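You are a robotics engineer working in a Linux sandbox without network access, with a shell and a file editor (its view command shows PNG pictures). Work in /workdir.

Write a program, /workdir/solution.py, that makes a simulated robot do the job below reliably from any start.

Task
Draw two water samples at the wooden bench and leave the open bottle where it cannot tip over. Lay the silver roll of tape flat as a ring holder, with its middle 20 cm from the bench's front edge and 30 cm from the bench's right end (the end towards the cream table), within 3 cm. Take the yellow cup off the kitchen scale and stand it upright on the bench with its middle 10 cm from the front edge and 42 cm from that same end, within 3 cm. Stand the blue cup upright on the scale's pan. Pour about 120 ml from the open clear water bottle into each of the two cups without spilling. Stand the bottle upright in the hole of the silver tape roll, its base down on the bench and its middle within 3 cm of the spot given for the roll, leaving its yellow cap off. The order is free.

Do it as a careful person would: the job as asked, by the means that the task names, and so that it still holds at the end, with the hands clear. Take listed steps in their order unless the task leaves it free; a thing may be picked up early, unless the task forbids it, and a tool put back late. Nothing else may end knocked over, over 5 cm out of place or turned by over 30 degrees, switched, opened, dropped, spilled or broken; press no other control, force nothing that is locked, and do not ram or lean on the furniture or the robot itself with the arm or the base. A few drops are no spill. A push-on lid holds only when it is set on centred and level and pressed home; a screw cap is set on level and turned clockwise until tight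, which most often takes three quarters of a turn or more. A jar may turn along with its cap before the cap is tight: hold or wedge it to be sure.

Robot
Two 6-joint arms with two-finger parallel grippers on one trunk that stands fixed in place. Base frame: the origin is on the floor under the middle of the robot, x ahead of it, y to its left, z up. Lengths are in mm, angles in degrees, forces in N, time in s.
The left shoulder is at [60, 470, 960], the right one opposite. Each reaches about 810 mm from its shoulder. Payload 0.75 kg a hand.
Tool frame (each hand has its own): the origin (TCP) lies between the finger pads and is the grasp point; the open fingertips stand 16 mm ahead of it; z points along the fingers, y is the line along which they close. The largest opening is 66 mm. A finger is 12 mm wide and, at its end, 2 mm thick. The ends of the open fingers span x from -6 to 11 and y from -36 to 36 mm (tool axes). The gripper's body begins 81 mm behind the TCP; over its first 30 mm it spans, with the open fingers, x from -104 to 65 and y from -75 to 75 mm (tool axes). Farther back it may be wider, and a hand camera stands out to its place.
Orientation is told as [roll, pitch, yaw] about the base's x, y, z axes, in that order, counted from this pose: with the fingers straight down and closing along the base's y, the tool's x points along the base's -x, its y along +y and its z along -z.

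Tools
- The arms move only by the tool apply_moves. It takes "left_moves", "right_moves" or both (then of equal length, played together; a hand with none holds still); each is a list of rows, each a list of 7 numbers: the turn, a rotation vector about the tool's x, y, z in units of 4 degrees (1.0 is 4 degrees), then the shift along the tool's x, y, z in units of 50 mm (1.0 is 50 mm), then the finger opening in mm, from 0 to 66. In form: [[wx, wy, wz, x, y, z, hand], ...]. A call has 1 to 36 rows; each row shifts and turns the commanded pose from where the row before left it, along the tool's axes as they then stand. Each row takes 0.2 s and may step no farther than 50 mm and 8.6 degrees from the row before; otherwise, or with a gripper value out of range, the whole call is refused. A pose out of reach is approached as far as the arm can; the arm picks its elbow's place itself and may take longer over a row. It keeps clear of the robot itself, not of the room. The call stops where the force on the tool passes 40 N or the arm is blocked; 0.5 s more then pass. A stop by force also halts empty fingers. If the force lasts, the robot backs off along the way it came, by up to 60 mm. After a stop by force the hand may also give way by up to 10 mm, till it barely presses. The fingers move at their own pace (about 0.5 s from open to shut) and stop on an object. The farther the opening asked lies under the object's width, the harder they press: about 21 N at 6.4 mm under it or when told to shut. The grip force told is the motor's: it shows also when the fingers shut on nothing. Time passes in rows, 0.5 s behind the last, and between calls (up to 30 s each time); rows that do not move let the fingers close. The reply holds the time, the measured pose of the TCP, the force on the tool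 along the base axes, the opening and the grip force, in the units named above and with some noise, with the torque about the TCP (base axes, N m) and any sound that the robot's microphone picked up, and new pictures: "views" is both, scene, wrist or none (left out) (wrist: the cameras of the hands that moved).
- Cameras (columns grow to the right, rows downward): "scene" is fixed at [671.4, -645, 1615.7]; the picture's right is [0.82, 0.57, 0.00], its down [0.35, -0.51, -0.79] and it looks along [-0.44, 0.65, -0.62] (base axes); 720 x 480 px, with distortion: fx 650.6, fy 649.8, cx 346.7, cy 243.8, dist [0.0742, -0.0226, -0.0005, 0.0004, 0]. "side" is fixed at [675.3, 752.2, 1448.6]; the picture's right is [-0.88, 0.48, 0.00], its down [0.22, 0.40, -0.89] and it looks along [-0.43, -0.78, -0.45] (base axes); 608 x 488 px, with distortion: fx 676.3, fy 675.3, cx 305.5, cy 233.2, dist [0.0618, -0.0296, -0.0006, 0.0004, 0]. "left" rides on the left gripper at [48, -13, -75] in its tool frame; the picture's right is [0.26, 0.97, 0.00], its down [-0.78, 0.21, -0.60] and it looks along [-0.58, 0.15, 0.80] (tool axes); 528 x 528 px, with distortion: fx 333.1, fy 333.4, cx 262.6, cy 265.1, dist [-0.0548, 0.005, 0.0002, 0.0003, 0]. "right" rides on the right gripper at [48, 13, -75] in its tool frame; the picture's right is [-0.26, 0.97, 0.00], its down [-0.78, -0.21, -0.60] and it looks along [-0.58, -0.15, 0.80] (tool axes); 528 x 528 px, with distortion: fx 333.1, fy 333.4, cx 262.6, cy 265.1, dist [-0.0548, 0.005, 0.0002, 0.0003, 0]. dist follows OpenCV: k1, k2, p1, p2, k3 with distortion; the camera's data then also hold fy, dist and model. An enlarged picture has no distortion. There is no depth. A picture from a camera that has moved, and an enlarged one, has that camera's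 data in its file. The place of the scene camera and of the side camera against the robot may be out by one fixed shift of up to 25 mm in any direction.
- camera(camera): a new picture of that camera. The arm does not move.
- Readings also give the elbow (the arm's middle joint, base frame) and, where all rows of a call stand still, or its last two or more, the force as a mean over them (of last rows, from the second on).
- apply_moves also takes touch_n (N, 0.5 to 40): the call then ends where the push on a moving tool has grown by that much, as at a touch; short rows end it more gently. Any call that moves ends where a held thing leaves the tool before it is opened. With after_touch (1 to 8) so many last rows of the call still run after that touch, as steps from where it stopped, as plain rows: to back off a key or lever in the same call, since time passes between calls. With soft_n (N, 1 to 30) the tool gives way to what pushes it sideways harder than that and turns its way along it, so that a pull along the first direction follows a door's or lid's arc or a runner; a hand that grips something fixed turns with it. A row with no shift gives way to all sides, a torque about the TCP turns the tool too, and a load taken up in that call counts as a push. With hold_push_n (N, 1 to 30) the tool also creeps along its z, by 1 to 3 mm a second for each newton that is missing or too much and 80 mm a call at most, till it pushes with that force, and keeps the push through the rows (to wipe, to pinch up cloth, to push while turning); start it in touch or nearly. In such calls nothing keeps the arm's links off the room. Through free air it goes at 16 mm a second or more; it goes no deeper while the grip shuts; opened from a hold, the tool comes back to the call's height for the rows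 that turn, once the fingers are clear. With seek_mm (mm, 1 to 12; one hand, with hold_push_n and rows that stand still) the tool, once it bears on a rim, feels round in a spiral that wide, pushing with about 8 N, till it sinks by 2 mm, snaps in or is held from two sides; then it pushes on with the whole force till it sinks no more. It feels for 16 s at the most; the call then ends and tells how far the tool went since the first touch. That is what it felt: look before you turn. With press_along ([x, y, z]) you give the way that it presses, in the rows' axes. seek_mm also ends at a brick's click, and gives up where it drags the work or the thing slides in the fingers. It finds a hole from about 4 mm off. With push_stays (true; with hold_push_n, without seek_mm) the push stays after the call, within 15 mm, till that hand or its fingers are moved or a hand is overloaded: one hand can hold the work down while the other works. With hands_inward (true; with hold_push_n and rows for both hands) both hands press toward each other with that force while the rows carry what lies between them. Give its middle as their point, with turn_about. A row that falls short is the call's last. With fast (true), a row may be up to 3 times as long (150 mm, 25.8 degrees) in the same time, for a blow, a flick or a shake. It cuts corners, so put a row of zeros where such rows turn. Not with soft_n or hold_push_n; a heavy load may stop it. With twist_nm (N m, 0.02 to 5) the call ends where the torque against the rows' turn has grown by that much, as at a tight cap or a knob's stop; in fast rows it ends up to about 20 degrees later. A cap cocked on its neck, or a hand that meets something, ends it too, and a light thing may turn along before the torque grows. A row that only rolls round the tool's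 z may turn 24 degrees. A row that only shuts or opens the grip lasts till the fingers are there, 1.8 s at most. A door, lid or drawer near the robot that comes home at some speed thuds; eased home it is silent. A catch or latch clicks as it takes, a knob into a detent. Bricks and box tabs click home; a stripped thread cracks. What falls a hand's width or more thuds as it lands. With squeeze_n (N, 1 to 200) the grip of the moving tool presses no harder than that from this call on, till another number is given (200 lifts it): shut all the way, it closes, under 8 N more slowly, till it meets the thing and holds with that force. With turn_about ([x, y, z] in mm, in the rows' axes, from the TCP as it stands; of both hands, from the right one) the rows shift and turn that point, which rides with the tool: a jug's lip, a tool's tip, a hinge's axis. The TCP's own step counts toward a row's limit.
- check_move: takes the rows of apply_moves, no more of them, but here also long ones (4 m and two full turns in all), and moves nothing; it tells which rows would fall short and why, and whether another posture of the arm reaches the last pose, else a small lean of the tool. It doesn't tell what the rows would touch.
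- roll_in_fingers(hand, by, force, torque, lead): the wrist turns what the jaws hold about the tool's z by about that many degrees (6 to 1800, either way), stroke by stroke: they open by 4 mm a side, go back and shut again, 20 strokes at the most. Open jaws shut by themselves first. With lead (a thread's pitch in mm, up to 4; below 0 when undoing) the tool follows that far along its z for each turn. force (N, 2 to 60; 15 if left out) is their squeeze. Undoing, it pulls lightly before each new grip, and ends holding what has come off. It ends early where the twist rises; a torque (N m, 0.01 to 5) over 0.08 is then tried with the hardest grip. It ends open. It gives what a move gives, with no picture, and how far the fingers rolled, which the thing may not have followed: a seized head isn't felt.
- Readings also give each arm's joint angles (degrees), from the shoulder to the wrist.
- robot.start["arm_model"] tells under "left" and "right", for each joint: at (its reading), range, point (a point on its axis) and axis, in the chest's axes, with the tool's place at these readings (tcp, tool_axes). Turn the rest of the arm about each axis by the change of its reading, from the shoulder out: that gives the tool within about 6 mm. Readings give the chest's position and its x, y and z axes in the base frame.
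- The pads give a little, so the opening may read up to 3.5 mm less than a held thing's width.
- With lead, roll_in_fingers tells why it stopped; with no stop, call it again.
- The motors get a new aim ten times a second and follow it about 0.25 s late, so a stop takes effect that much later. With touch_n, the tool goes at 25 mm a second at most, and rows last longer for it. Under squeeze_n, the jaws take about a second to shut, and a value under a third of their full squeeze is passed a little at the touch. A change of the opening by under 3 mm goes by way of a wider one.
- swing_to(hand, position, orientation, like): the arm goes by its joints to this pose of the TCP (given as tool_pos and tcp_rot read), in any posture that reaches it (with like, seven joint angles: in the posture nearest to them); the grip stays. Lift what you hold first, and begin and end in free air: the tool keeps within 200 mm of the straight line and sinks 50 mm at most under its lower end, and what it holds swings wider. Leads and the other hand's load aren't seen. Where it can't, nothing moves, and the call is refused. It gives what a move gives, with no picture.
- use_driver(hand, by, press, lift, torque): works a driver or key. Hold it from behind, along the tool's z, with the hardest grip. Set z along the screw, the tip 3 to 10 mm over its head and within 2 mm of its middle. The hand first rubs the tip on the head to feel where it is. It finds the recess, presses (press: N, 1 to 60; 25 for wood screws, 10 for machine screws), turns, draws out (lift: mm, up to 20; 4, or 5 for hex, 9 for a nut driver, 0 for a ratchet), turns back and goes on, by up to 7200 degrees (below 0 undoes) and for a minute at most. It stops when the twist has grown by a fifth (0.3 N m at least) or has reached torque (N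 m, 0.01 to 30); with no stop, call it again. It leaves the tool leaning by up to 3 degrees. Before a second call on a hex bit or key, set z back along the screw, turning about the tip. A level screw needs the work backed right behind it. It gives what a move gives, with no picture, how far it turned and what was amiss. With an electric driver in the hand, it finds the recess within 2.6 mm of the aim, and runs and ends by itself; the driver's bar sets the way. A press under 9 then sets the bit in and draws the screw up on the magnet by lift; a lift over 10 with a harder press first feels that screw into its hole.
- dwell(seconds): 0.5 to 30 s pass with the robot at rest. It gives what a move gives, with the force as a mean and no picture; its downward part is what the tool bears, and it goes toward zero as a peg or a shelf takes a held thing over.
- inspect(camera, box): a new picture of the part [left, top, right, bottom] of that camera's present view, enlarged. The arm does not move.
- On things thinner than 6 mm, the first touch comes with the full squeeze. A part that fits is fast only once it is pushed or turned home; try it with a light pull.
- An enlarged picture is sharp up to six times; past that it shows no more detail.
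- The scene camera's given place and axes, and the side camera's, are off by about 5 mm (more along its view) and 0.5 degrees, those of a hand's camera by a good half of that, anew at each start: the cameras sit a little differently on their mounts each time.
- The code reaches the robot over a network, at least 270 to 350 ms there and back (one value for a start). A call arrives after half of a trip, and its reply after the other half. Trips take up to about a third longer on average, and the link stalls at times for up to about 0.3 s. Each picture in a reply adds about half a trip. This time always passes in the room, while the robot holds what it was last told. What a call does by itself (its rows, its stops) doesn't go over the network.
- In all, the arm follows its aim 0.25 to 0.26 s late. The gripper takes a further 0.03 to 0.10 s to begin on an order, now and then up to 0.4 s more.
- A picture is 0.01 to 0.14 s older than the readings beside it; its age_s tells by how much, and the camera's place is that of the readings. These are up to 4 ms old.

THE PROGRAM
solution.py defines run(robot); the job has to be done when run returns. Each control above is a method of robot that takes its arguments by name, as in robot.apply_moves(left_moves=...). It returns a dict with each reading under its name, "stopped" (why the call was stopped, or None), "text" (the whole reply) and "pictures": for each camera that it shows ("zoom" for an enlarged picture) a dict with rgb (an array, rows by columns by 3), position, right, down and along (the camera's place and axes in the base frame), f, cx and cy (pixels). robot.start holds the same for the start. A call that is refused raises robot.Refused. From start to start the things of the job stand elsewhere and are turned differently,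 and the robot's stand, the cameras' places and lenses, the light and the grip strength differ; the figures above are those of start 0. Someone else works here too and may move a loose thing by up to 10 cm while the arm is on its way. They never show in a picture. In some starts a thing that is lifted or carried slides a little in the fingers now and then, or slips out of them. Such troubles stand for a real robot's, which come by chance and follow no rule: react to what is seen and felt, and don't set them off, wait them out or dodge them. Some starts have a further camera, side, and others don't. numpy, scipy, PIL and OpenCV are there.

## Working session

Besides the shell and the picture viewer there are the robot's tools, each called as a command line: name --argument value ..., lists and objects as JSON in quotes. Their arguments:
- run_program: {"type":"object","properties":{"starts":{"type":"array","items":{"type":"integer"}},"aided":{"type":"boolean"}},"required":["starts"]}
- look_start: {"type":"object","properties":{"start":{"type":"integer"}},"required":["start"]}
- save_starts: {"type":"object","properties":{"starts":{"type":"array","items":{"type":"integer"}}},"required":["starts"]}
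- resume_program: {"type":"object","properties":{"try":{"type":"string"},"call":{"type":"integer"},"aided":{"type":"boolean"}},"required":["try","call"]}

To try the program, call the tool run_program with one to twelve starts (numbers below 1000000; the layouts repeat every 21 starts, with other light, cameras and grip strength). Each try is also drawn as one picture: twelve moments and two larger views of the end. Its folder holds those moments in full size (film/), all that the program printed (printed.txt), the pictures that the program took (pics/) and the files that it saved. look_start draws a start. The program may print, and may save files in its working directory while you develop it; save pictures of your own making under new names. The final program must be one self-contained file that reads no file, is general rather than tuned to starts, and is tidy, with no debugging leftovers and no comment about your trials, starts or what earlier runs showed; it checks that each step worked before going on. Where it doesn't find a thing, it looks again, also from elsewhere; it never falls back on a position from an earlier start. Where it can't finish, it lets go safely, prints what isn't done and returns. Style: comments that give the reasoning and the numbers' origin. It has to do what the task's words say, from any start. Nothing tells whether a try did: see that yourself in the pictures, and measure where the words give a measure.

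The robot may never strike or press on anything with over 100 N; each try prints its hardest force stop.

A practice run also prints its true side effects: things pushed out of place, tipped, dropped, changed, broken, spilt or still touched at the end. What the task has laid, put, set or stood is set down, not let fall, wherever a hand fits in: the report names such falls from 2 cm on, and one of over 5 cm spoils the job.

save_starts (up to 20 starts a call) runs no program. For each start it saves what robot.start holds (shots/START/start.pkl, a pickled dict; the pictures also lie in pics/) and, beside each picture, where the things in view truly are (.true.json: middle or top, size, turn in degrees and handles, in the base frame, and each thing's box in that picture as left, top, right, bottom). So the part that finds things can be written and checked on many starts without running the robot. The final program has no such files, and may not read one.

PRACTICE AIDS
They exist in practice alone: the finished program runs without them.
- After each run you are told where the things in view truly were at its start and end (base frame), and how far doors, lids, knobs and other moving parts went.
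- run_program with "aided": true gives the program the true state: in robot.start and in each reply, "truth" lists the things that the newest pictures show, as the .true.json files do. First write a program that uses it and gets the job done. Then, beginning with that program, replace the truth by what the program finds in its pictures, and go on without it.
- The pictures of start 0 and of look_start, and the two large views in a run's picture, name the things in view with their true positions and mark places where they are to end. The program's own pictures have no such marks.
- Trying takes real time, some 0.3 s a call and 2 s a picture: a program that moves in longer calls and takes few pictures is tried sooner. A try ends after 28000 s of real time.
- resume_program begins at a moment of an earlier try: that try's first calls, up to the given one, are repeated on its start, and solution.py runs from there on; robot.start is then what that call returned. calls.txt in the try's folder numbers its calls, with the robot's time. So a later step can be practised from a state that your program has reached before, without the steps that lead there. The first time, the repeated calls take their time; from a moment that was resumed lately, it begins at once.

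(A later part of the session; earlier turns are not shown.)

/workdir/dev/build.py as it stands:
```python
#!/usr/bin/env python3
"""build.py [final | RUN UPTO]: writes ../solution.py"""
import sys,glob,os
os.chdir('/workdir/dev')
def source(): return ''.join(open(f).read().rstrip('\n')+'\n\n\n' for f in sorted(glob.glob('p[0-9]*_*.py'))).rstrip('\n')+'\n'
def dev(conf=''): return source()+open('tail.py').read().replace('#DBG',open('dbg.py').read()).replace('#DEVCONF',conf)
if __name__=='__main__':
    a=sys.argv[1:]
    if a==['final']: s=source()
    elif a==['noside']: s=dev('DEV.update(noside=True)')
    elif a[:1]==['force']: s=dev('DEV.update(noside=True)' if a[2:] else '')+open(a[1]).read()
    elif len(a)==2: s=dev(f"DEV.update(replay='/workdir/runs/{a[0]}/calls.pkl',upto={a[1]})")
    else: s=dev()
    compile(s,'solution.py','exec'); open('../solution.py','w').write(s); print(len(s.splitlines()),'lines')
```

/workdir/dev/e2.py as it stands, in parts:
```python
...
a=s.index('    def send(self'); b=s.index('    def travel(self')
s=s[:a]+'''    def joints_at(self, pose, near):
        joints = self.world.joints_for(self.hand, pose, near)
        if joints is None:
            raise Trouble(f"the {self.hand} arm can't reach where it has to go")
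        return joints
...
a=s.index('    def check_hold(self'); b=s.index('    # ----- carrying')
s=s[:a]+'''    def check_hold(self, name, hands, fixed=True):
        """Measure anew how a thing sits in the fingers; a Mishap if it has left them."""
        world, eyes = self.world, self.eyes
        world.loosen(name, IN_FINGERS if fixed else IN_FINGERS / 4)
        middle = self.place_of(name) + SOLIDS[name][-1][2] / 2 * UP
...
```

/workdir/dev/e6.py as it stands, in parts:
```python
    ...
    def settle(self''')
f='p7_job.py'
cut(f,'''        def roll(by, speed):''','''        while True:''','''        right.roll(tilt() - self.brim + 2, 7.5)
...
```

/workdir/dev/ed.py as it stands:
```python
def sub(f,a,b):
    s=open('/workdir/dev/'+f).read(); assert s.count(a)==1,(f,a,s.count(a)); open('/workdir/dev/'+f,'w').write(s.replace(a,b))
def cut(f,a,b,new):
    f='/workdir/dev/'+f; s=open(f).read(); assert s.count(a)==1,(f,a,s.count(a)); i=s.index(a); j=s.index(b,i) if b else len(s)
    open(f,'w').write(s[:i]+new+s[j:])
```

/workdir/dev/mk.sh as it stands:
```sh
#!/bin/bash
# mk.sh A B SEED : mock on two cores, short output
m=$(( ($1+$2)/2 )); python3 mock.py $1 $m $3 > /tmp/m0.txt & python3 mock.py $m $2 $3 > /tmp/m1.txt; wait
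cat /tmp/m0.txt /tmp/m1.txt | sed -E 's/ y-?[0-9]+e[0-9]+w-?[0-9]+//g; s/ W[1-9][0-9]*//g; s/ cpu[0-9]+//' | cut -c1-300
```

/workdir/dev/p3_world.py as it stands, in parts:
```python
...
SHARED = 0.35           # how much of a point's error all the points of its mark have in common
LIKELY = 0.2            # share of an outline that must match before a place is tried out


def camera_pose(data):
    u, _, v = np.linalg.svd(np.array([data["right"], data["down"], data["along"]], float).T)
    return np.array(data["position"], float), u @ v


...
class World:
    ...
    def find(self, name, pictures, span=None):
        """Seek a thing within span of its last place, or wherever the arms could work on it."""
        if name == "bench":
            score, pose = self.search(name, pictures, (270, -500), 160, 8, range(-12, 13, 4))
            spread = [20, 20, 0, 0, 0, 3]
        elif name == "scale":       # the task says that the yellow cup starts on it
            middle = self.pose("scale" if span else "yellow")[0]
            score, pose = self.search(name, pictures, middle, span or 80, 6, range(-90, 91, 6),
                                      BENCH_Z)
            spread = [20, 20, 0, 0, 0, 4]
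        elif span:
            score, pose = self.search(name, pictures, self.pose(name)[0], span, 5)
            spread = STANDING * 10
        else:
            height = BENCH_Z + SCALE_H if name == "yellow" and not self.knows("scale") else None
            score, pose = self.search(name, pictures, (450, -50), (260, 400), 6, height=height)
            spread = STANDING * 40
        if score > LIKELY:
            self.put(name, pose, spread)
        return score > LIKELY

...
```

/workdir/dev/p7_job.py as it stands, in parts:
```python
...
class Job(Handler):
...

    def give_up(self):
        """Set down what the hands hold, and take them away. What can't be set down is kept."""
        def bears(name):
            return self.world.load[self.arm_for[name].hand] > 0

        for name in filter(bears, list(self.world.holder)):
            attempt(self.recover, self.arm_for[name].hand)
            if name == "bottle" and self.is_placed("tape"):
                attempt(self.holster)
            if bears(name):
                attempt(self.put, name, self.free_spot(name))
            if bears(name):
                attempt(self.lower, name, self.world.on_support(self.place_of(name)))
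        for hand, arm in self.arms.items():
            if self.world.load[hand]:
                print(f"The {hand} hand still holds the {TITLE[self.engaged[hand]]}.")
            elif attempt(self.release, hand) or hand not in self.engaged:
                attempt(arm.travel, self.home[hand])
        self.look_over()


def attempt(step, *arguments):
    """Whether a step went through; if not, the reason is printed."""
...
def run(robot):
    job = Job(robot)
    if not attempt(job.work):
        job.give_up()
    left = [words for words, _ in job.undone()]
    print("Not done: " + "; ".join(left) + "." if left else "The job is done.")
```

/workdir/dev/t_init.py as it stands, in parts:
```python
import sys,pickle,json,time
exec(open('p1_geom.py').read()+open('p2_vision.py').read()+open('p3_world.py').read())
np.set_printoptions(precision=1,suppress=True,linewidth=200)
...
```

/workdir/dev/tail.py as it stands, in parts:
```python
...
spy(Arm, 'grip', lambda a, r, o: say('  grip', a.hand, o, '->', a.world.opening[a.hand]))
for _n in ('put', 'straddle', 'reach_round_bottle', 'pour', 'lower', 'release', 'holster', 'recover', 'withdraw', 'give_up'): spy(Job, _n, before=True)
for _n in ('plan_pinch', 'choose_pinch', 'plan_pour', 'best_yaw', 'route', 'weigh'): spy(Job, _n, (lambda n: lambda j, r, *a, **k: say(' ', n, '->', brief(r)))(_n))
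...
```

run_program --starts '[456,459,465]' --aided true

```text
start 456: the program ran to its end; ended at 254 s after 141 calls; force stops 0; side effects: none; picture: runs/029_start456/film.png
truly, at the start (base frame, mm): duct tape middle [393.0, -145.0, 924.0], turned 164.0 degrees; side bench top top [623.0, 300.0, 900.0], turned -90.0 degrees; plastic cup middle [498.0, 120.0, 968.0], turned -90.0 degrees; plastic cup middle [331.0, 119.0, 950.0], turned -9.0 degrees; kitchen scale pan top [518.0, 120.0, 918.0], turned -90.0 degrees; full water bottle middle [526.0, -24.0, 1006.0], turned 28.0 degrees; force gauge power button middle [363.0, 441.0, 942.0], slid to -0.0 (shut 0.0, open 2.0); force gauge zero button middle [367.0, 391.0, 942.0], slid to -0.0 (shut 0.0, open 2.0); force gauge anvil middle [456.0, 423.0, 961.0], slid to -0.0 (shut 0.0, open 12.0); force gauge middle [420.0, 420.0, 924.0], turned -86.0 degrees; rechargeable cell middle [421.0, 245.0, 905.0], turned -86.0 degrees; lid middle [350.0, 200.0, 906.0], turned -90.0 degrees; rechargeable cell middle [466.0, 245.0, 905.0], turned -97.0 degrees; bolt middle [590.0, 360.0, 909.0], turned -80.0 degrees; microfibre cloth middle [441.0, 749.0, 903.0]; nut middle [590.0, 295.0, 904.0], turned -30.0 degrees
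truly, at the end (base frame, mm): duct tape middle [499.0, -149.0, 924.0], turned 161.0 degrees; side bench top top [623.0, 300.0, 900.0], turned -90.0 degrees; plastic cup middle [498.0, 120.0, 968.0], turned -90.0 degrees; plastic cup middle [331.0, 119.0, 950.0], turned -9.0 degrees; kitchen scale pan top [518.0, 120.0, 918.0], turned -90.0 degrees; full water bottle middle [497.0, -148.0, 1006.0], turned 30.0 degrees; force gauge power button middle [363.0, 441.0, 942.0], slid to -0.0 (shut 0.0, open 2.0); force gauge zero button middle [367.0, 391.0, 942.0], slid to -0.0 (shut 0.0, open 2.0); force gauge anvil middle [456.0, 423.0, 961.0], slid to -0.0 (shut 0.0, open 12.0); force gauge middle [420.0, 420.0, 924.0], turned -86.0 degrees; rechargeable cell middle [421.0, 245.0, 905.0], turned -86.0 degrees; lid middle [350.0, 200.0, 906.0], turned -90.0 degrees; rechargeable cell middle [466.0, 245.0, 905.0], turned -97.0 degrees; bolt middle [590.0, 360.0, 909.0], turned -80.0 degrees; microfibre cloth middle [441.0, 749.0, 903.0]; nut middle [590.0, 295.0, 904.0], turned -30.0 degrees
truly, parts that move: force gauge power button slides from 0 (shut) to 2 (open) mm: -0 at the start, -0 to -0 on the way, -0 at the end; force gauge zero button slides from 0 (shut) to 2 (open) mm: -0 at the start, -0 to -0 on the way, -0 at the end; force gauge anvil slides from 0 (shut) to 12 (open) mm: -0 at the start, -0 to -0 on the way, -0 at the end; kitchen scale tare button slides from 0 (shut) to 2 (open) mm: -0 at the start, -0 to -0 on the way, -0 at the end; cell charger front contact spring slides from 0 (shut) to 5 (open) mm: -0 at the start, -0 to -0 on the way, -0 at the end; cell charger back contact spring slides from 0 (shut) to 5 (open) mm: -0 at the start, -0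 to -0 on the way, -0 at the end; spray bottle trigger turns from 0 (shut) to 20 (open) degrees: -0 at the start, -0 to -0 on the way, -0 at the end
Going back a step: the roll is not where it was.
Stopped: forced while pouring.
Not done: fill the yellow cup; stand the yellow cup at its spot; stand the blue cup on the scale; fill the blue cup.

start 459: the program ran to its end; ended at 298 s after 176 calls; force stops 0; side effects: none; picture: runs/029_start459/film.png
truly, at the start (base frame, mm): duct tape middle [317.0, -179.0, 924.0], turned -107.0 degrees; side bench top top [573.0, 300.0, 900.0], turned -90.0 degrees; plastic cup middle [448.0, 120.0, 968.0], turned -90.0 degrees; plastic cup middle [279.0, 114.0, 950.0], turned -94.0 degrees; kitchen scale pan top [468.0, 120.0, 918.0], turned -90.0 degrees; full water bottle middle [508.0, -26.0, 1006.0], turned -109.0 degrees; force gauge power button middle [313.0, 441.0, 942.0], slid to -0.0 (shut 0.0, open 2.0); force gauge anvil middle [406.0, 423.0, 961.0], slid to -0.0 (shut 0.0, open 12.0); force gauge zero button middle [317.0, 391.0, 942.0], slid to -0.0 (shut 0.0, open 2.0); force gauge middle [370.0, 420.0, 924.0], turned -86.0 degrees; rechargeable cell middle [371.0, 245.0, 905.0], turned -86.0 degrees; rechargeable cell middle [416.0, 245.0, 905.0], turned -97.0 degrees; bolt middle [540.0, 360.0, 909.0], turned -80.0 degrees; lid middle [300.0, 200.0, 906.0], turned -90.0 degrees; nut middle [540.0, 295.0, 904.0], turned -30.0 degrees; microfibre cloth middle [391.0, 749.0, 903.0]
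truly, at the end (base frame, mm): duct tape middle [449.0, -149.0, 924.0], turned -116.0 degrees; side bench top top [573.0, 300.0, 900.0], turned -90.0 degrees; plastic cup middle [454.0, 120.0, 968.0], turned -85.0 degrees; plastic cup middle [279.0, 114.0, 950.0], turned -94.0 degrees; kitchen scale pan top [468.0, 120.0, 918.0], turned -90.0 degrees; full water bottle middle [450.0, -151.0, 1006.0], turned -97.0 degrees; force gauge power button middle [313.0, 441.0, 942.0], slid to -0.0 (shut 0.0, open 2.0); force gauge anvil middle [406.0, 423.0, 961.0], slid to -0.0 (shut 0.0, open 12.0); force gauge zero button middle [317.0, 391.0, 942.0], slid to -0.0 (shut 0.0, open 2.0); force gauge middle [370.0, 420.0, 924.0], turned -86.0 degrees; rechargeable cell middle [371.0, 245.0, 905.0], turned -86.0 degrees; rechargeable cell middle [416.0, 245.0, 905.0], turned -97.0 degrees; bolt middle [540.0, 360.0, 909.0], turned -80.0 degrees; lid middle [300.0, 200.0, 906.0], turned -90.0 degrees; microfibre cloth middle [391.0, 749.0, 903.0]; nut middle [540.0, 295.0, 904.0], turned -30.0 degrees
truly, parts that move: force gauge power button slides from 0 (shut) to 2 (open) mm: -0 at the start, -0 to -0 on the way, -0 at the end; force gauge anvil slides from 0 (shut) to 12 (open) mm: -0 at the start, -0 to -0 on the way, -0 at the end; force gauge zero button slides from 0 (shut) to 2 (open) mm: -0 at the start, -0 to -0 on the way, -0 at the end; kitchen scale tare button slides from 0 (shut) to 2 (open) mm: -0 at the start, -0 to -0 on the way, -0 at the end; right side bench drawer slides from 0 (shut) to 415 (open) mm: 0 at the start, 0 to 0 on the way, 0 at the end; cell charger front contact spring slides from 0 (shut) to 5 (open) mm: -0 at the start, -0 to -0 on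 the way, -0 at the end; cell charger back contact spring slides from 0 (shut) to 5 (open) mm: -0 at the start, -0 to -0 on the way, -0 at the end; spray bottle trigger turns from 0 (shut) to 20 (open) degrees: -0 at the start, -0 to -0 on the way, -0 at the end
The yellow cup holds 119 ml.
Stopped: forced with the cup.
Stopped: forced with the cup.
Not done: stand the yellow cup at its spot; stand the blue cup on the scale; fill the blue cup.

start 465: the program ran to its end; ended at 192 s after 100 calls; force stops 0; side effects: none; picture: runs/029_start465/film.png
truly, at the start (base frame, mm): duct tape middle [323.0, -190.0, 924.0], turned -28.0 degrees; side bench top top [573.0, 250.0, 900.0], turned -90.0 degrees; plastic cup middle [448.0, 70.0, 968.0], turned -90.0 degrees; plastic cup middle [290.0, 40.0, 950.0], turned -90.0 degrees; kitchen scale pan top [468.0, 70.0, 918.0], turned -90.0 degrees; full water bottle middle [493.0, -69.0, 1006.0], turned -71.0 degrees; force gauge power button middle [313.0, 391.0, 942.0], slid to -0.0 (shut 0.0, open 2.0); force gauge anvil middle [406.0, 373.0, 961.0], slid to -0.0 (shut 0.0, open 12.0); force gauge zero button middle [317.0, 341.0, 942.0], slid to -0.0 (shut 0.0, open 2.0); force gauge middle [370.0, 370.0, 924.0], turned -86.0 degrees; microfibre cloth middle [391.0, 699.0, 903.0]; bolt middle [540.0, 310.0, 909.0], turned -80.0 degrees; rechargeable cell middle [371.0, 195.0, 905.0], turned -86.0 degrees; rechargeable cell middle [416.0, 195.0, 905.0], turned -97.0 degrees; lid middle [300.0, 150.0, 906.0], turned -90.0 degrees; sponge middle [620.0, 409.0, 916.0]
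truly, at the end (base frame, mm): duct tape middle [448.0, -201.0, 924.0], turned -39.0 degrees; side bench top top [573.0, 250.0, 900.0], turned -90.0 degrees; plastic cup middle [448.0, 70.0, 968.0], turned -90.0 degrees; plastic cup middle [290.0, 40.0, 950.0], turned -90.0 degrees; kitchen scale pan top [468.0, 70.0, 918.0], turned -90.0 degrees; full water bottle middle [497.0, -69.0, 1006.0], turned -71.0 degrees; force gauge power button middle [313.0, 391.0, 942.0], slid to -0.0 (shut 0.0, open 2.0); force gauge anvil middle [406.0, 373.0, 961.0], slid to -0.0 (shut 0.0, open 12.0); force gauge zero button middle [317.0, 341.0, 942.0], slid to -0.0 (shut 0.0, open 2.0); force gauge middle [370.0, 370.0, 924.0], turned -86.0 degrees; microfibre cloth middle [391.0, 699.0, 903.0]; bolt middle [540.0, 310.0, 909.0], turned -80.0 degrees; rechargeable cell middle [371.0, 195.0, 905.0], turned -86.0 degrees; rechargeable cell middle [416.0, 195.0, 905.0], turned -97.0 degrees; sponge middle [620.0, 409.0, 916.0]; lid middle [300.0, 150.0, 906.0], turned -90.0 degrees
truly, parts that move: force gauge power button slides from 0 (shut) to 2 (open) mm: -0 at the start, -0 to -0 on the way, -0 at the end; force gauge anvil slides from 0 (shut) to 12 (open) mm: -0 at the start, -0 to -0 on the way, -0 at the end; force gauge zero button slides from 0 (shut) to 2 (open) mm: -0 at the start, -0 to -0 on the way, -0 at the end; kitchen scale tare button slides from 0 (shut) to 2 (open) mm: -0 at the start, -0 to -0 on the way, -0 at the end; right side bench drawer slides from 0 (shut) to 415 (open) mm: 0 at the start, 0 to 0 on the way, 0 at the end; cell charger front contact spring slides from 0 (shut) to 5 (open) mm: -0 at the start, -0 to -0 on the way, -0 at the end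; cell charger back contact spring slides from 0 (shut) to 5 (open) mm: -0 at the start, -0 to -0 on the way, -0 at the end; spray bottle trigger turns from 0 (shut) to 20 (open) degrees: -0 at the start, -0 to -0 on the way, -0 at the end
Stopped: forced with the bottle.
Stopped: forced with the bottle.
Stopped: forced with the bottle.
Not done: fill the yellow cup; stand the yellow cup at its spot; stand the blue cup on the scale; fill the blue cup; stand the bottle in the roll.
```

```bash
cd /workdir/dev; export OMP_NUM_THREADS=1 OPENBLAS_NUM_THREADS=1
python3 - <<'EOF'
import sys; sys.path.insert(0,'/workdir/dev')
from ed import sub,cut
sub('p7_job.py','''    if not attempt(job.work):
        job.give_up()
''','''    for _ in range(2):      # fresh grasps and fresh looks may cure what stopped the first go
        if attempt(job.work):
            break
        job.let_go()
''')
sub('p7_job.py','def give_up(self)','def let_go(self)')
sub('tail.py',"'give_up'","'let_go'")
sub('p3_world.py','''LIKELY = 0.2            # share of an outline that must match before a place is tried out
''','''LIKELY = 0.2            # share of an outline that must match before a place is tried out

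# Where to search, as (middle, half widths): what the arms reach at the bench's height, and
# where the bench's corner can lie if the job's spots and the scale are to be within that.
REACHED = (450, -50), (260, 400)
CORNER_AREA = (270, -500), 160
''')
sub('p3_world.py','(270, -500), 160, 8, range','*CORNER_AREA, 8, range')
sub('p3_world.py','(450, -50), (260, 400), 6, height','*REACHED, 6, height')
EOF
python3 build.py final; awk 'length>100' ../solution.py; python3 -m pyflakes ../solution.py 2>&1 | head; python3 - <<'EOF'
import ast,re,collections
s=open('/workdir/solution.py').read(); t=ast.parse(s)
names=[n.name for n in ast.walk(t) if isinstance(n,(ast.FunctionDef,ast.ClassDef))]+[x.id for n in t.body if isinstance(n,ast.Assign) for g in n.targets for x in ast.walk(g) if isinstance(x,ast.Name)]
used=collections.Counter([n.id for n in ast.walk(t) if isinstance(n,ast.Name) and isinstance(n.ctx,ast.Load)]+[n.attr for n in ast.walk(t) if isinstance(n,ast.Attribute) and isinstance(n.ctx,ast.Load)])
print('unused',[n for n in names if not used[n]])
print('attrs',{n.attr for n in ast.walk(t) if isinstance(n,ast.Attribute) and isinstance(n.ctx,ast.Store) and not used[n.attr]})
for f in ast.walk(t):
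    if isinstance(f,ast.FunctionDef):
        loads={n.id for n in ast.walk(f) if isinstance(n,ast.Name) and isinstance(n.ctx,ast.Load)}
        st={n.id for n in ast.walk(f) if isinstance(n,ast.Name) and isinstance(n.ctx,ast.Store)}|{a.arg for a in f.args.args}
        u=st-loads-{'_','self'}
        if u: print(f.name,u)
EOF
grep -n -i -E "trial|start [0-9]|run [0-9]|earlier|debug" ../solution.py; ./mk.sh 0 21 | grep -c "withdraw"
```

```text
2067 lines
python3.13: No module named pyflakes
unused ['run']
attrs set()
21
```

```bash
cd /workdir/dev; mkdir -p old030; cp p[0-9]_*.py old030/; cp ../solution.py old030/solution.py
```

```text
(no output)
```

run_program --starts '[500,501,502,503,504,505,506,507,508,509,510,511]'

```text
start 500: the program ran to its end; ended at 388 s after 214 calls; force stops 0; side effects: none; picture: runs/030_start500/film.png
truly, at the start (base frame, mm): duct tape middle [383.0, -208.0, 924.0], turned -79.0 degrees; side bench top top [623.0, 250.0, 900.0], turned -90.0 degrees; plastic cup middle [498.0, 70.0, 968.0], turned -90.0 degrees; plastic cup middle [335.0, 28.0, 950.0], turned -90.0 degrees; kitchen scale pan top [518.0, 70.0, 918.0], turned -90.0 degrees; full water bottle middle [495.0, -76.0, 1006.0], turned 42.0 degrees; force gauge power button middle [363.0, 391.0, 942.0], slid to -0.0 (shut 0.0, open 2.0); force gauge zero button middle [367.0, 341.0, 942.0], slid to -0.0 (shut 0.0, open 2.0); force gauge anvil middle [456.0, 373.0, 961.0], slid to -0.0 (shut 0.0, open 12.0); force gauge middle [420.0, 370.0, 924.0], turned -86.0 degrees; microfibre cloth middle [441.0, 699.0, 903.0]; rechargeable cell middle [421.0, 195.0, 905.0], turned -86.0 degrees; lid middle [350.0, 150.0, 906.0], turned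 -90.0 degrees; rechargeable cell middle [466.0, 195.0, 905.0], turned -97.0 degrees; bolt middle [590.0, 310.0, 909.0], turned -80.0 degrees; sponge middle [670.0, 409.0, 916.0]
truly, at the end (base frame, mm): duct tape middle [500.0, -199.0, 924.0], turned -83.0 degrees; side bench top top [623.0, 250.0, 900.0], turned -90.0 degrees; plastic cup middle [399.0, -77.0, 950.0], turned -103.0 degrees; plastic cup middle [361.0, -197.0, 950.0], turned -102.0 degrees; kitchen scale pan top [518.0, 70.0, 918.0], turned -90.0 degrees; full water bottle middle [500.0, -199.0, 1006.0], turned 32.0 degrees; force gauge power button middle [363.0, 391.0, 942.0], slid to -0.0 (shut 0.0, open 2.0); force gauge zero button middle [367.0, 341.0, 942.0], slid to -0.0 (shut 0.0, open 2.0); force gauge anvil middle [456.0, 373.0, 961.0], slid to -0.0 (shut 0.0, open 12.0); force gauge middle [420.0, 370.0, 924.0], turned -86.0 degrees; microfibre cloth middle [441.0, 699.0, 903.0]; rechargeable cell middle [421.0, 195.0, 905.0], turned -86.0 degrees; rechargeable cell middle [466.0, 195.0, 905.0], turned -97.0 degrees; bolt middle [590.0, 310.0, 909.0], turned -80.0 degrees; lid middle [350.0, 150.0, 906.0], turned -90.0 degrees; sponge middle [670.0, 409.0, 916.0]
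truly, parts that move: force gauge power button slides from 0 (shut) to 2 (open) mm: -0 at the start, -0 to -0 on the way, -0 at the end; force gauge zero button slides from 0 (shut) to 2 (open) mm: -0 at the start, -0 to -0 on the way, -0 at the end; force gauge anvil slides from 0 (shut) to 12 (open) mm: -0 at the start, -0 to -0 on the way, -0 at the end; kitchen scale tare button slides from 0 (shut) to 2 (open) mm: -0 at the start, -0 to -0 on the way, -0 at the end; spray bottle trigger turns from 0 (shut) to 20 (open) degrees: -0 at the start, -0 to -0 on the way, -0 at the end; cell charger front contact spring slides from 0 (shut) to 5 (open) mm: -0 at the start, -0 to -0 on the way, -0 at the end; cell charger back contact spring slides from 0 (shut) to 5 (open) mm: -0 at the start, -0 to -0 on the way, -0 at the end
The yellow cup holds 117 ml.
Stopped: there is no room to move the blue cup.
Stopped: there is no room to move the blue cup.
Not done: stand the blue cup on the scale; fill the blue cup.

start 501: the program ran to its end; ended at 460 s after 268 calls; force stops 0; side effects: none; picture: runs/030_start501/film.png
truly, at the start (base frame, mm): duct tape middle [317.0, -179.0, 924.0], turned -107.0 degrees; side bench top top [573.0, 300.0, 900.0], turned -90.0 degrees; plastic cup middle [448.0, 120.0, 968.0], turned -90.0 degrees; plastic cup middle [279.0, 114.0, 950.0], turned -94.0 degrees; full water bottle middle [508.0, -26.0, 1006.0], turned -109.0 degrees; force gauge power button middle [313.0, 441.0, 942.0], slid to -0.0 (shut 0.0, open 2.0); force gauge anvil middle [406.0, 423.0, 961.0], slid to -0.0 (shut 0.0, open 12.0); force gauge zero button middle [317.0, 391.0, 942.0], slid to -0.0 (shut 0.0, open 2.0); force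 gauge middle [370.0, 420.0, 924.0], turned -86.0 degrees; rechargeable cell middle [371.0, 245.0, 905.0], turned -86.0 degrees; rechargeable cell middle [416.0, 245.0, 905.0], turned -97.0 degrees; bolt middle [540.0, 360.0, 909.0], turned -80.0 degrees; lid middle [300.0, 200.0, 906.0], turned -90.0 degrees; nut middle [540.0, 295.0, 904.0], turned -30.0 degrees; microfibre cloth middle [391.0, 749.0, 903.0]; bolt middle [585.0, 340.0, 909.0], turned 20.0 degrees
truly, at the end (base frame, mm): duct tape middle [451.0, -149.0, 924.0], turned -116.0 degrees; side bench top top [573.0, 300.0, 900.0], turned -90.0 degrees; plastic cup middle [351.0, -31.0, 950.0], turned -102.0 degrees; plastic cup middle [468.0, 119.0, 968.0], turned -74.0 degrees; kitchen scale pan top [468.0, 120.0, 918.0], turned -90.0 degrees; full water bottle middle [450.0, -150.0, 1006.0], turned -97.0 degrees; force gauge power button middle [313.0, 441.0, 942.0], slid to -0.0 (shut 0.0, open 2.0); force gauge anvil middle [406.0, 423.0, 961.0], slid to -0.0 (shut 0.0, open 12.0); force gauge zero button middle [317.0, 391.0, 942.0], slid to -0.0 (shut 0.0, open 2.0); force gauge middle [370.0, 420.0, 924.0], turned -86.0 degrees; rechargeable cell middle [371.0, 245.0, 905.0], turned -86.0 degrees; rechargeable cell middle [416.0, 245.0, 905.0], turned -97.0 degrees; bolt middle [540.0, 360.0, 909.0], turned -80.0 degrees; lid middle [300.0, 200.0, 906.0], turned -90.0 degrees; microfibre cloth middle [391.0, 749.0, 903.0]; nut middle [540.0, 295.0, 904.0], turned -30.0 degrees
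truly, parts that move: force gauge power button slides from 0 (shut) to 2 (open) mm: -0 at the start, -0 to -0 on the way, -0 at the end; force gauge anvil slides from 0 (shut) to 12 (open) mm: -0 at the start, -0 to -0 on the way, -0 at the end; force gauge zero button slides from 0 (shut) to 2 (open) mm: -0 at the start, -0 to -0 on the way, -0 at the end; kitchen scale tare button slides from 0 (shut) to 2 (open) mm: -0 at the start, -0 to -0 on the way, -0 at the end; right side bench drawer slides from 0 (shut) to 415 (open) mm: 0 at the start, 0 to 0 on the way, 0 at the end; cell charger front contact spring slides from 0 (shut) to 5 (open) mm: -0 at the start, -0 to -0 on the way, -0 at the end; cell charger back contact spring slides from 0 (shut) to 5 (open) mm: -0 at the start, -0 to -0 on the way, -0 at the end; spray bottle trigger turns from 0 (shut) to 20 (open) degrees: -0 at the start, -0 to -0 on the way, -0 at the end
The yellow cup holds 121 ml.
The blue cup holds 121 ml.
The job is done.

start 502: the program ran to its end; ended at 468 s after 266 calls; force stops 0; side effects: none; picture: runs/030_start502/film.png
truly, at the start (base frame, mm): duct tape middle [330.0, -170.0, 924.0], turned 105.0 degrees; plastic cup middle [448.0, 120.0, 968.0], turned -90.0 degrees; plastic cup middle [290.0, 90.0, 950.0], turned -90.0 degrees; kitchen scale pan top [468.0, 120.0, 918.0], turned -90.0 degrees; full water bottle middle [495.0, -22.0, 1006.0], turned -158.0 degrees; force gauge power button middle [313.0, 441.0, 942.0], slid to -0.0 (shut 0.0, open 2.0); force gauge anvil middle [406.0, 423.0, 961.0], slid to -0.0 (shut 0.0, open 12.0); force gauge zero button middle [317.0, 391.0, 942.0], slid to -0.0 (shut 0.0, open 2.0); force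 gauge middle [370.0, 420.0, 924.0], turned -86.0 degrees; rechargeable cell middle [371.0, 245.0, 905.0], turned -86.0 degrees; rechargeable cell middle [416.0, 245.0, 905.0], turned -97.0 degrees; bolt middle [540.0, 360.0, 909.0], turned -80.0 degrees; lid middle [300.0, 200.0, 906.0], turned -90.0 degrees; microfibre cloth middle [391.0, 749.0, 903.0]; nut middle [540.0, 295.0, 904.0], turned -30.0 degrees; sponge middle [620.0, 459.0, 916.0]
truly, at the end (base frame, mm): duct tape middle [449.0, -149.0, 924.0], turned 101.0 degrees; plastic cup middle [351.0, -31.0, 950.0], turned -103.0 degrees; plastic cup middle [469.0, 119.0, 968.0], turned -68.0 degrees; kitchen scale pan top [468.0, 120.0, 918.0], turned -90.0 degrees; full water bottle middle [449.0, -150.0, 1006.0], turned -147.0 degrees; force gauge anvil middle [406.0, 423.0, 961.0], slid to -0.0 (shut 0.0, open 12.0); force gauge middle [370.0, 420.0, 924.0], turned -86.0 degrees; rechargeable cell middle [371.0, 245.0, 905.0], turned -86.0 degrees; rechargeable cell middle [416.0, 245.0, 905.0], turned -97.0 degrees; lid middle [300.0, 200.0, 906.0], turned -90.0 degrees; nut middle [540.0, 295.0, 904.0], turned -30.0 degrees; sponge middle [620.0, 459.0, 916.0]; nut middle [585.0, 275.0, 904.0], turned 70.0 degrees
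truly, parts that move: force gauge power button slides from 0 (shut) to 2 (open) mm: -0 at the start, -0 to -0 on the way, -0 at the end; force gauge anvil slides from 0 (shut) to 12 (open) mm: -0 at the start, -0 to -0 on the way, -0 at the end; force gauge zero button slides from 0 (shut) to 2 (open) mm: -0 at the start, -0 to -0 on the way, -0 at the end; kitchen scale tare button slides from 0 (shut) to 2 (open) mm: -0 at the start, -0 to -0 on the way, -0 at the end; right side bench drawer slides from 0 (shut) to 415 (open) mm: 0 at the start, 0 to 0 on the way, 0 at the end; spray bottle trigger turns from 0 (shut) to 20 (open) degrees: -0 at the start, -0 to -0 on the way, -0 at the end; cell charger front contact spring slides from 0 (shut) to 5 (open) mm: -0 at the start, -0 to -0 on the way, -0 at the end; cell charger back contact spring slides from 0 (shut) to 5 (open) mm: -0 at the start, -0 to -0 on the way, -0 at the end
The yellow cup holds 120 ml.
The blue cup holds 116 ml.
The job is done.

start 503: the program ran to its end; ended at 457 s after 267 calls; force stops 0; side effects: none; picture: runs/030_start503/film.png
truly, at the start (base frame, mm): duct tape middle [401.0, -148.0, 924.0], turned -89.0 degrees; side bench top top [623.0, 300.0, 900.0], turned -90.0 degrees; plastic cup middle [498.0, 120.0, 968.0], turned -90.0 degrees; plastic cup middle [338.0, 101.0, 950.0], turned 4.0 degrees; kitchen scale pan top [518.0, 120.0, 918.0], turned -90.0 degrees; full water bottle middle [506.0, -18.0, 1006.0], turned -103.0 degrees; force gauge power button middle [363.0, 441.0, 942.0], slid to -0.0 (shut 0.0, open 2.0); force gauge zero button middle [367.0, 391.0, 942.0], slid to -0.0 (shut 0.0, open 2.0); force gauge anvil middle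 [456.0, 423.0, 961.0], slid to -0.0 (shut 0.0, open 12.0); force gauge middle [420.0, 420.0, 924.0], turned -86.0 degrees; rechargeable cell middle [421.0, 245.0, 905.0], turned -86.0 degrees; lid middle [350.0, 200.0, 906.0], turned -90.0 degrees; bolt middle [590.0, 360.0, 909.0], turned -80.0 degrees; microfibre cloth middle [441.0, 749.0, 903.0]; nut middle [590.0, 295.0, 904.0], turned -30.0 degrees; bolt middle [635.0, 340.0, 909.0], turned 20.0 degrees
truly, at the end (base frame, mm): duct tape middle [499.0, -150.0, 924.0], turned -104.0 degrees; side bench top top [623.0, 300.0, 900.0], turned -90.0 degrees; plastic cup middle [400.0, -31.0, 950.0], turned -87.0 degrees; plastic cup middle [519.0, 120.0, 968.0], turned 24.0 degrees; kitchen scale pan top [518.0, 120.0, 918.0], turned -90.0 degrees; full water bottle middle [498.0, -151.0, 1006.0], turned -110.0 degrees; force gauge power button middle [363.0, 441.0, 942.0], slid to -0.0 (shut 0.0, open 2.0); force gauge zero button middle [367.0, 391.0, 942.0], slid to -0.0 (shut 0.0, open 2.0); force gauge anvil middle [456.0, 423.0, 961.0], slid to -0.0 (shut 0.0, open 12.0); force gauge middle [420.0, 420.0, 924.0], turned -86.0 degrees; rechargeable cell middle [421.0, 245.0, 905.0], turned -86.0 degrees; lid middle [350.0, 200.0, 906.0], turned -90.0 degrees; bolt middle [590.0, 360.0, 909.0], turned -80.0 degrees; microfibre cloth middle [441.0, 749.0, 903.0]; nut middle [590.0, 295.0, 904.0], turned -30.0 degrees; bolt middle [635.0, 340.0, 909.0], turned 20.0 degrees
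truly, parts that move: force gauge power button slides from 0 (shut) to 2 (open) mm: -0 at the start, -0 to -0 on the way, -0 at the end; force gauge zero button slides from 0 (shut) to 2 (open) mm: -0 at the start, -0 to -0 on the way, -0 at the end; force gauge anvil slides from 0 (shut) to 12 (open) mm: -0 at the start, -0 to -0 on the way, -0 at the end; kitchen scale tare button slides from 0 (shut) to 2 (open) mm: -0 at the start, -0 to -0 on the way, -0 at the end; right side bench drawer slides from 0 (shut) to 415 (open) mm: 0 at the start, 0 to 0 on the way, 0 at the end; spray bottle trigger turns from 0 (shut) to 20 (open) degrees: -0 at the start, -0 to -0 on the way, -0 at the end; cell charger front contact spring slides from 0 (shut) to 5 (open) mm: -0 at the start, -0 to -0 on the way, -0 at the end; cell charger back contact spring slides from 0 (shut) to 5 (open) mm: -0 at the start, -0 to -0 on the way, -0 at the end
The yellow cup holds 118 ml.
The blue cup holds 115 ml.
The job is done.

start 504: the program ran to its end; ended at 451 s after 264 calls; force stops 0; side effects: none; picture: runs/030_start504/film.png
truly, at the start (base frame, mm): duct tape middle [395.0, -160.0, 924.0], turned -2.0 degrees; side bench top top [623.0, 300.0, 900.0], turned -90.0 degrees; plastic cup middle [498.0, 120.0, 968.0], turned -90.0 degrees; plastic cup middle [340.0, 90.0, 950.0], turned -90.0 degrees; kitchen scale pan top [518.0, 120.0, 918.0], turned -90.0 degrees; full water bottle middle [539.0, -36.0, 1006.0], turned 60.0 degrees; force gauge power button middle [363.0, 441.0, 942.0], slid to -0.0 (shut 0.0, open 2.0); force gauge zero button middle [367.0, 391.0, 942.0], slid to -0.0 (shut 0.0, open 2.0); force gauge anvil middle [456.0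, 423.0, 961.0], slid to -0.0 (shut 0.0, open 12.0); force gauge middle [420.0, 420.0, 924.0], turned -86.0 degrees; rechargeable cell middle [421.0, 245.0, 905.0], turned -86.0 degrees; lid middle [350.0, 200.0, 906.0], turned -90.0 degrees; rechargeable cell middle [466.0, 245.0, 905.0], turned -97.0 degrees; bolt middle [590.0, 360.0, 909.0], turned -80.0 degrees; microfibre cloth middle [441.0, 749.0, 903.0]; nut middle [590.0, 295.0, 904.0], turned -30.0 degrees
truly, at the end (base frame, mm): duct tape middle [499.0, -149.0, 924.0], turned -17.0 degrees; side bench top top [623.0, 300.0, 900.0], turned -90.0 degrees; plastic cup middle [401.0, -33.0, 950.0], turned -78.0 degrees; plastic cup middle [520.0, 118.0, 968.0], turned -66.0 degrees; kitchen scale pan top [518.0, 120.0, 918.0], turned -90.0 degrees; full water bottle middle [497.0, -149.0, 1006.0], turned 70.0 degrees; force gauge power button middle [363.0, 441.0, 942.0], slid to -0.0 (shut 0.0, open 2.0); force gauge zero button middle [367.0, 391.0, 942.0], slid to -0.0 (shut 0.0, open 2.0); force gauge anvil middle [456.0, 423.0, 961.0], slid to -0.0 (shut 0.0, open 12.0); force gauge middle [420.0, 420.0, 924.0], turned -86.0 degrees; rechargeable cell middle [421.0, 245.0, 905.0], turned -86.0 degrees; lid middle [350.0, 200.0, 906.0], turned -90.0 degrees; rechargeable cell middle [466.0, 245.0, 905.0], turned -97.0 degrees; bolt middle [590.0, 360.0, 909.0], turned -80.0 degrees; nut middle [590.0, 295.0, 904.0], turned -30.0 degrees; bolt middle [635.0, 340.0, 909.0], turned 20.0 degrees
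truly, parts that move: force gauge power button slides from 0 (shut) to 2 (open) mm: -0 at the start, -0 to -0 on the way, -0 at the end; force gauge zero button slides from 0 (shut) to 2 (open) mm: -0 at the start, -0 to -0 on the way, -0 at the end; force gauge anvil slides from 0 (shut) to 12 (open) mm: -0 at the start, -0 to -0 on the way, -0 at the end; kitchen scale tare button slides from 0 (shut) to 2 (open) mm: -0 at the start, -0 to -0 on the way, -0 at the end; right side bench drawer slides from 0 (shut) to 415 (open) mm: 0 at the start, 0 to 0 on the way, 0 at the end; cell charger back contact spring slides from 0 (shut) to 5 (open) mm: -0 at the start, -0 to -0 on the way, -0 at the end; cell charger front contact spring slides from 0 (shut) to 5 (open) mm: -0 at the start, -0 to -0 on the way, -0 at the end; spray bottle trigger turns from 0 (shut) to 20 (open) degrees: -0 at the start, -0 to -0 on the way, -0 at the end
The yellow cup holds 117 ml.
The blue cup holds 118 ml.
The job is done.

start 505: the program ran to its end; ended at 455 s after 271 calls; force stops 0; side effects: none; picture: runs/030_start505/film.png
truly, at the start (base frame, mm): duct tape middle [362.0, -178.0, 924.0], turned 93.0 degrees; side bench top top [623.0, 300.0, 900.0], turned -90.0 degrees; plastic cup middle [498.0, 120.0, 968.0], turned -90.0 degrees; plastic cup middle [340.0, 90.0, 950.0], turned -90.0 degrees; full water bottle middle [546.0, -25.0, 1006.0], turned -165.0 degrees; force gauge power button middle [363.0, 441.0, 942.0], slid to -0.0 (shut 0.0, open 2.0); force gauge zero button middle [367.0, 391.0, 942.0], slid to -0.0 (shut 0.0, open 2.0); force gauge anvil middle [456.0, 423.0, 961.0], slid to -0.0 (shut 0.0, open 12.0); force gauge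 middle [420.0, 420.0, 924.0], turned -86.0 degrees; rechargeable cell middle [421.0, 245.0, 905.0], turned -86.0 degrees; lid middle [350.0, 200.0, 906.0], turned -90.0 degrees; bolt middle [590.0, 360.0, 909.0], turned -80.0 degrees; microfibre cloth middle [441.0, 749.0, 903.0]; nut middle [590.0, 295.0, 904.0], turned -30.0 degrees; bolt middle [635.0, 340.0, 909.0], turned 20.0 degrees; sponge middle [670.0, 459.0, 916.0]
truly, at the end (base frame, mm): duct tape middle [497.0, -150.0, 924.0], turned 76.0 degrees; side bench top top [623.0, 300.0, 900.0], turned -90.0 degrees; plastic cup middle [399.0, -30.0, 950.0], turned -83.0 degrees; plastic cup middle [520.0, 119.0, 968.0], turned -66.0 degrees; kitchen scale pan top [518.0, 120.0, 918.0], turned -90.0 degrees; full water bottle middle [492.0, -153.0, 1006.0], turned 178.0 degrees; force gauge power button middle [363.0, 441.0, 942.0], slid to -0.0 (shut 0.0, open 2.0); force gauge zero button middle [367.0, 391.0, 942.0], slid to -0.0 (shut 0.0, open 2.0); force gauge anvil middle [456.0, 423.0, 961.0], slid to -0.0 (shut 0.0, open 12.0); force gauge middle [420.0, 420.0, 924.0], turned -86.0 degrees; rechargeable cell middle [421.0, 245.0, 905.0], turned -86.0 degrees; lid middle [350.0, 200.0, 906.0], turned -90.0 degrees; bolt middle [590.0, 360.0, 909.0], turned -80.0 degrees; microfibre cloth middle [441.0, 749.0, 903.0]; nut middle [590.0, 295.0, 904.0], turned -30.0 degrees; bolt middle [635.0, 340.0, 909.0], turned 20.0 degrees
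truly, parts that move: force gauge power button slides from 0 (shut) to 2 (open) mm: -0 at the start, -0 to -0 on the way, -0 at the end; force gauge zero button slides from 0 (shut) to 2 (open) mm: -0 at the start, -0 to -0 on the way, -0 at the end; force gauge anvil slides from 0 (shut) to 12 (open) mm: -0 at the start, -0 to -0 on the way, -0 at the end; kitchen scale tare button slides from 0 (shut) to 2 (open) mm: -0 at the start, -0 to -0 on the way, -0 at the end; right side bench drawer slides from 0 (shut) to 415 (open) mm: 0 at the start, 0 to 0 on the way, 0 at the end; cell charger front contact spring slides from 0 (shut) to 5 (open) mm: -0 at the start, -0 to -0 on the way, -0 at the end; cell charger back contact spring slides from 0 (shut) to 5 (open) mm: -0 at the start, -0 to -0 on the way, -0 at the end; spray bottle trigger turns from 0 (shut) to 20 (open) degrees: -0 at the start, -0 to -0 on the way, -0 at the end
The yellow cup holds 115 ml.
The blue cup holds 120 ml.
The job is done.

start 506: the program ran to its end; ended at 319 s after 199 calls; force stops 3, the hardest at 40 N; side effects: beaker is still touched; picture: runs/030_start506/film.png
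truly, at the start (base frame, mm): duct tape middle [371.0, -276.0, 924.0], turned -105.0 degrees; side bench top top [573.0, 200.0, 900.0], turned -90.0 degrees; plastic cup middle [448.0, 20.0, 968.0], turned -90.0 degrees; plastic cup middle [290.0, -10.0, 950.0], turned -90.0 degrees; kitchen scale pan top [468.0, 20.0, 918.0], turned -90.0 degrees; full water bottle middle [515.0, -131.0, 1006.0], turned 85.0 degrees; force gauge power button middle [313.0, 341.0, 942.0], slid to -0.0 (shut 0.0, open 2.0); force gauge anvil middle [406.0, 323.0, 961.0], slid to -0.0 (shut 0.0, open 12.0); force gauge zero button middle [317.0, 291.0, 942.0], slid to -0.0 (shut 0.0, open 2.0); force gauge middle [370.0, 320.0, 924.0], turned -86.0 degrees; microfibre cloth middle [391.0, 649.0, 903.0]; bolt middle [540.0, 260.0, 909.0], turned -80.0 degrees; sponge middle [620.0, 359.0, 916.0]; rechargeable cell middle [371.0, 145.0, 905.0], turned -86.0 degrees; rechargeable cell middle [416.0, 145.0, 905.0], turned -97.0 degrees; bolt middle [585.0, 240.0, 909.0], turned 20.0 degrees
truly, at the end (base frame, mm): duct tape middle [450.0, -248.0, 924.0], turned -97.0 degrees; side bench top top [573.0, 200.0, 900.0], turned -90.0 degrees; plastic cup middle [349.0, -128.0, 960.0], turned -83.0 degrees; plastic cup middle [290.0, -10.0, 950.0], turned -90.0 degrees; kitchen scale pan top [468.0, 20.0, 918.0], turned -90.0 degrees; full water bottle middle [448.0, -248.0, 1006.0], turned 95.0 degrees; kitchen scale tare button middle [364.0, -35.0, 919.0], slid to -0.0 (shut 0.0, open 2.0); kitchen scale middle [450.0, 20.0, 909.0], turned -90.0 degrees; right side bench drawer middle [446.0, -129.0, 778.0], slid to 0.0 (shut 0.0, open 415.0); lid middle [300.0, 100.0, 906.0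], turned -90.0 degrees; rechargeable cell middle [371.0, 145.0, 905.0], turned -86.0 degrees; rechargeable cell middle [416.0, 145.0, 905.0], turned -97.0 degrees; cell charger middle [682.0, 40.0, 920.0], turned -90.0 degrees; nut middle [540.0, 195.0, 904.0], turned -30.0 degrees; nut middle [585.0, 175.0, 904.0], turned 70.0 degrees; force gauge zero button middle [317.0, 291.0, 942.0], slid to -0.0 (shut 0.0, open 2.0)
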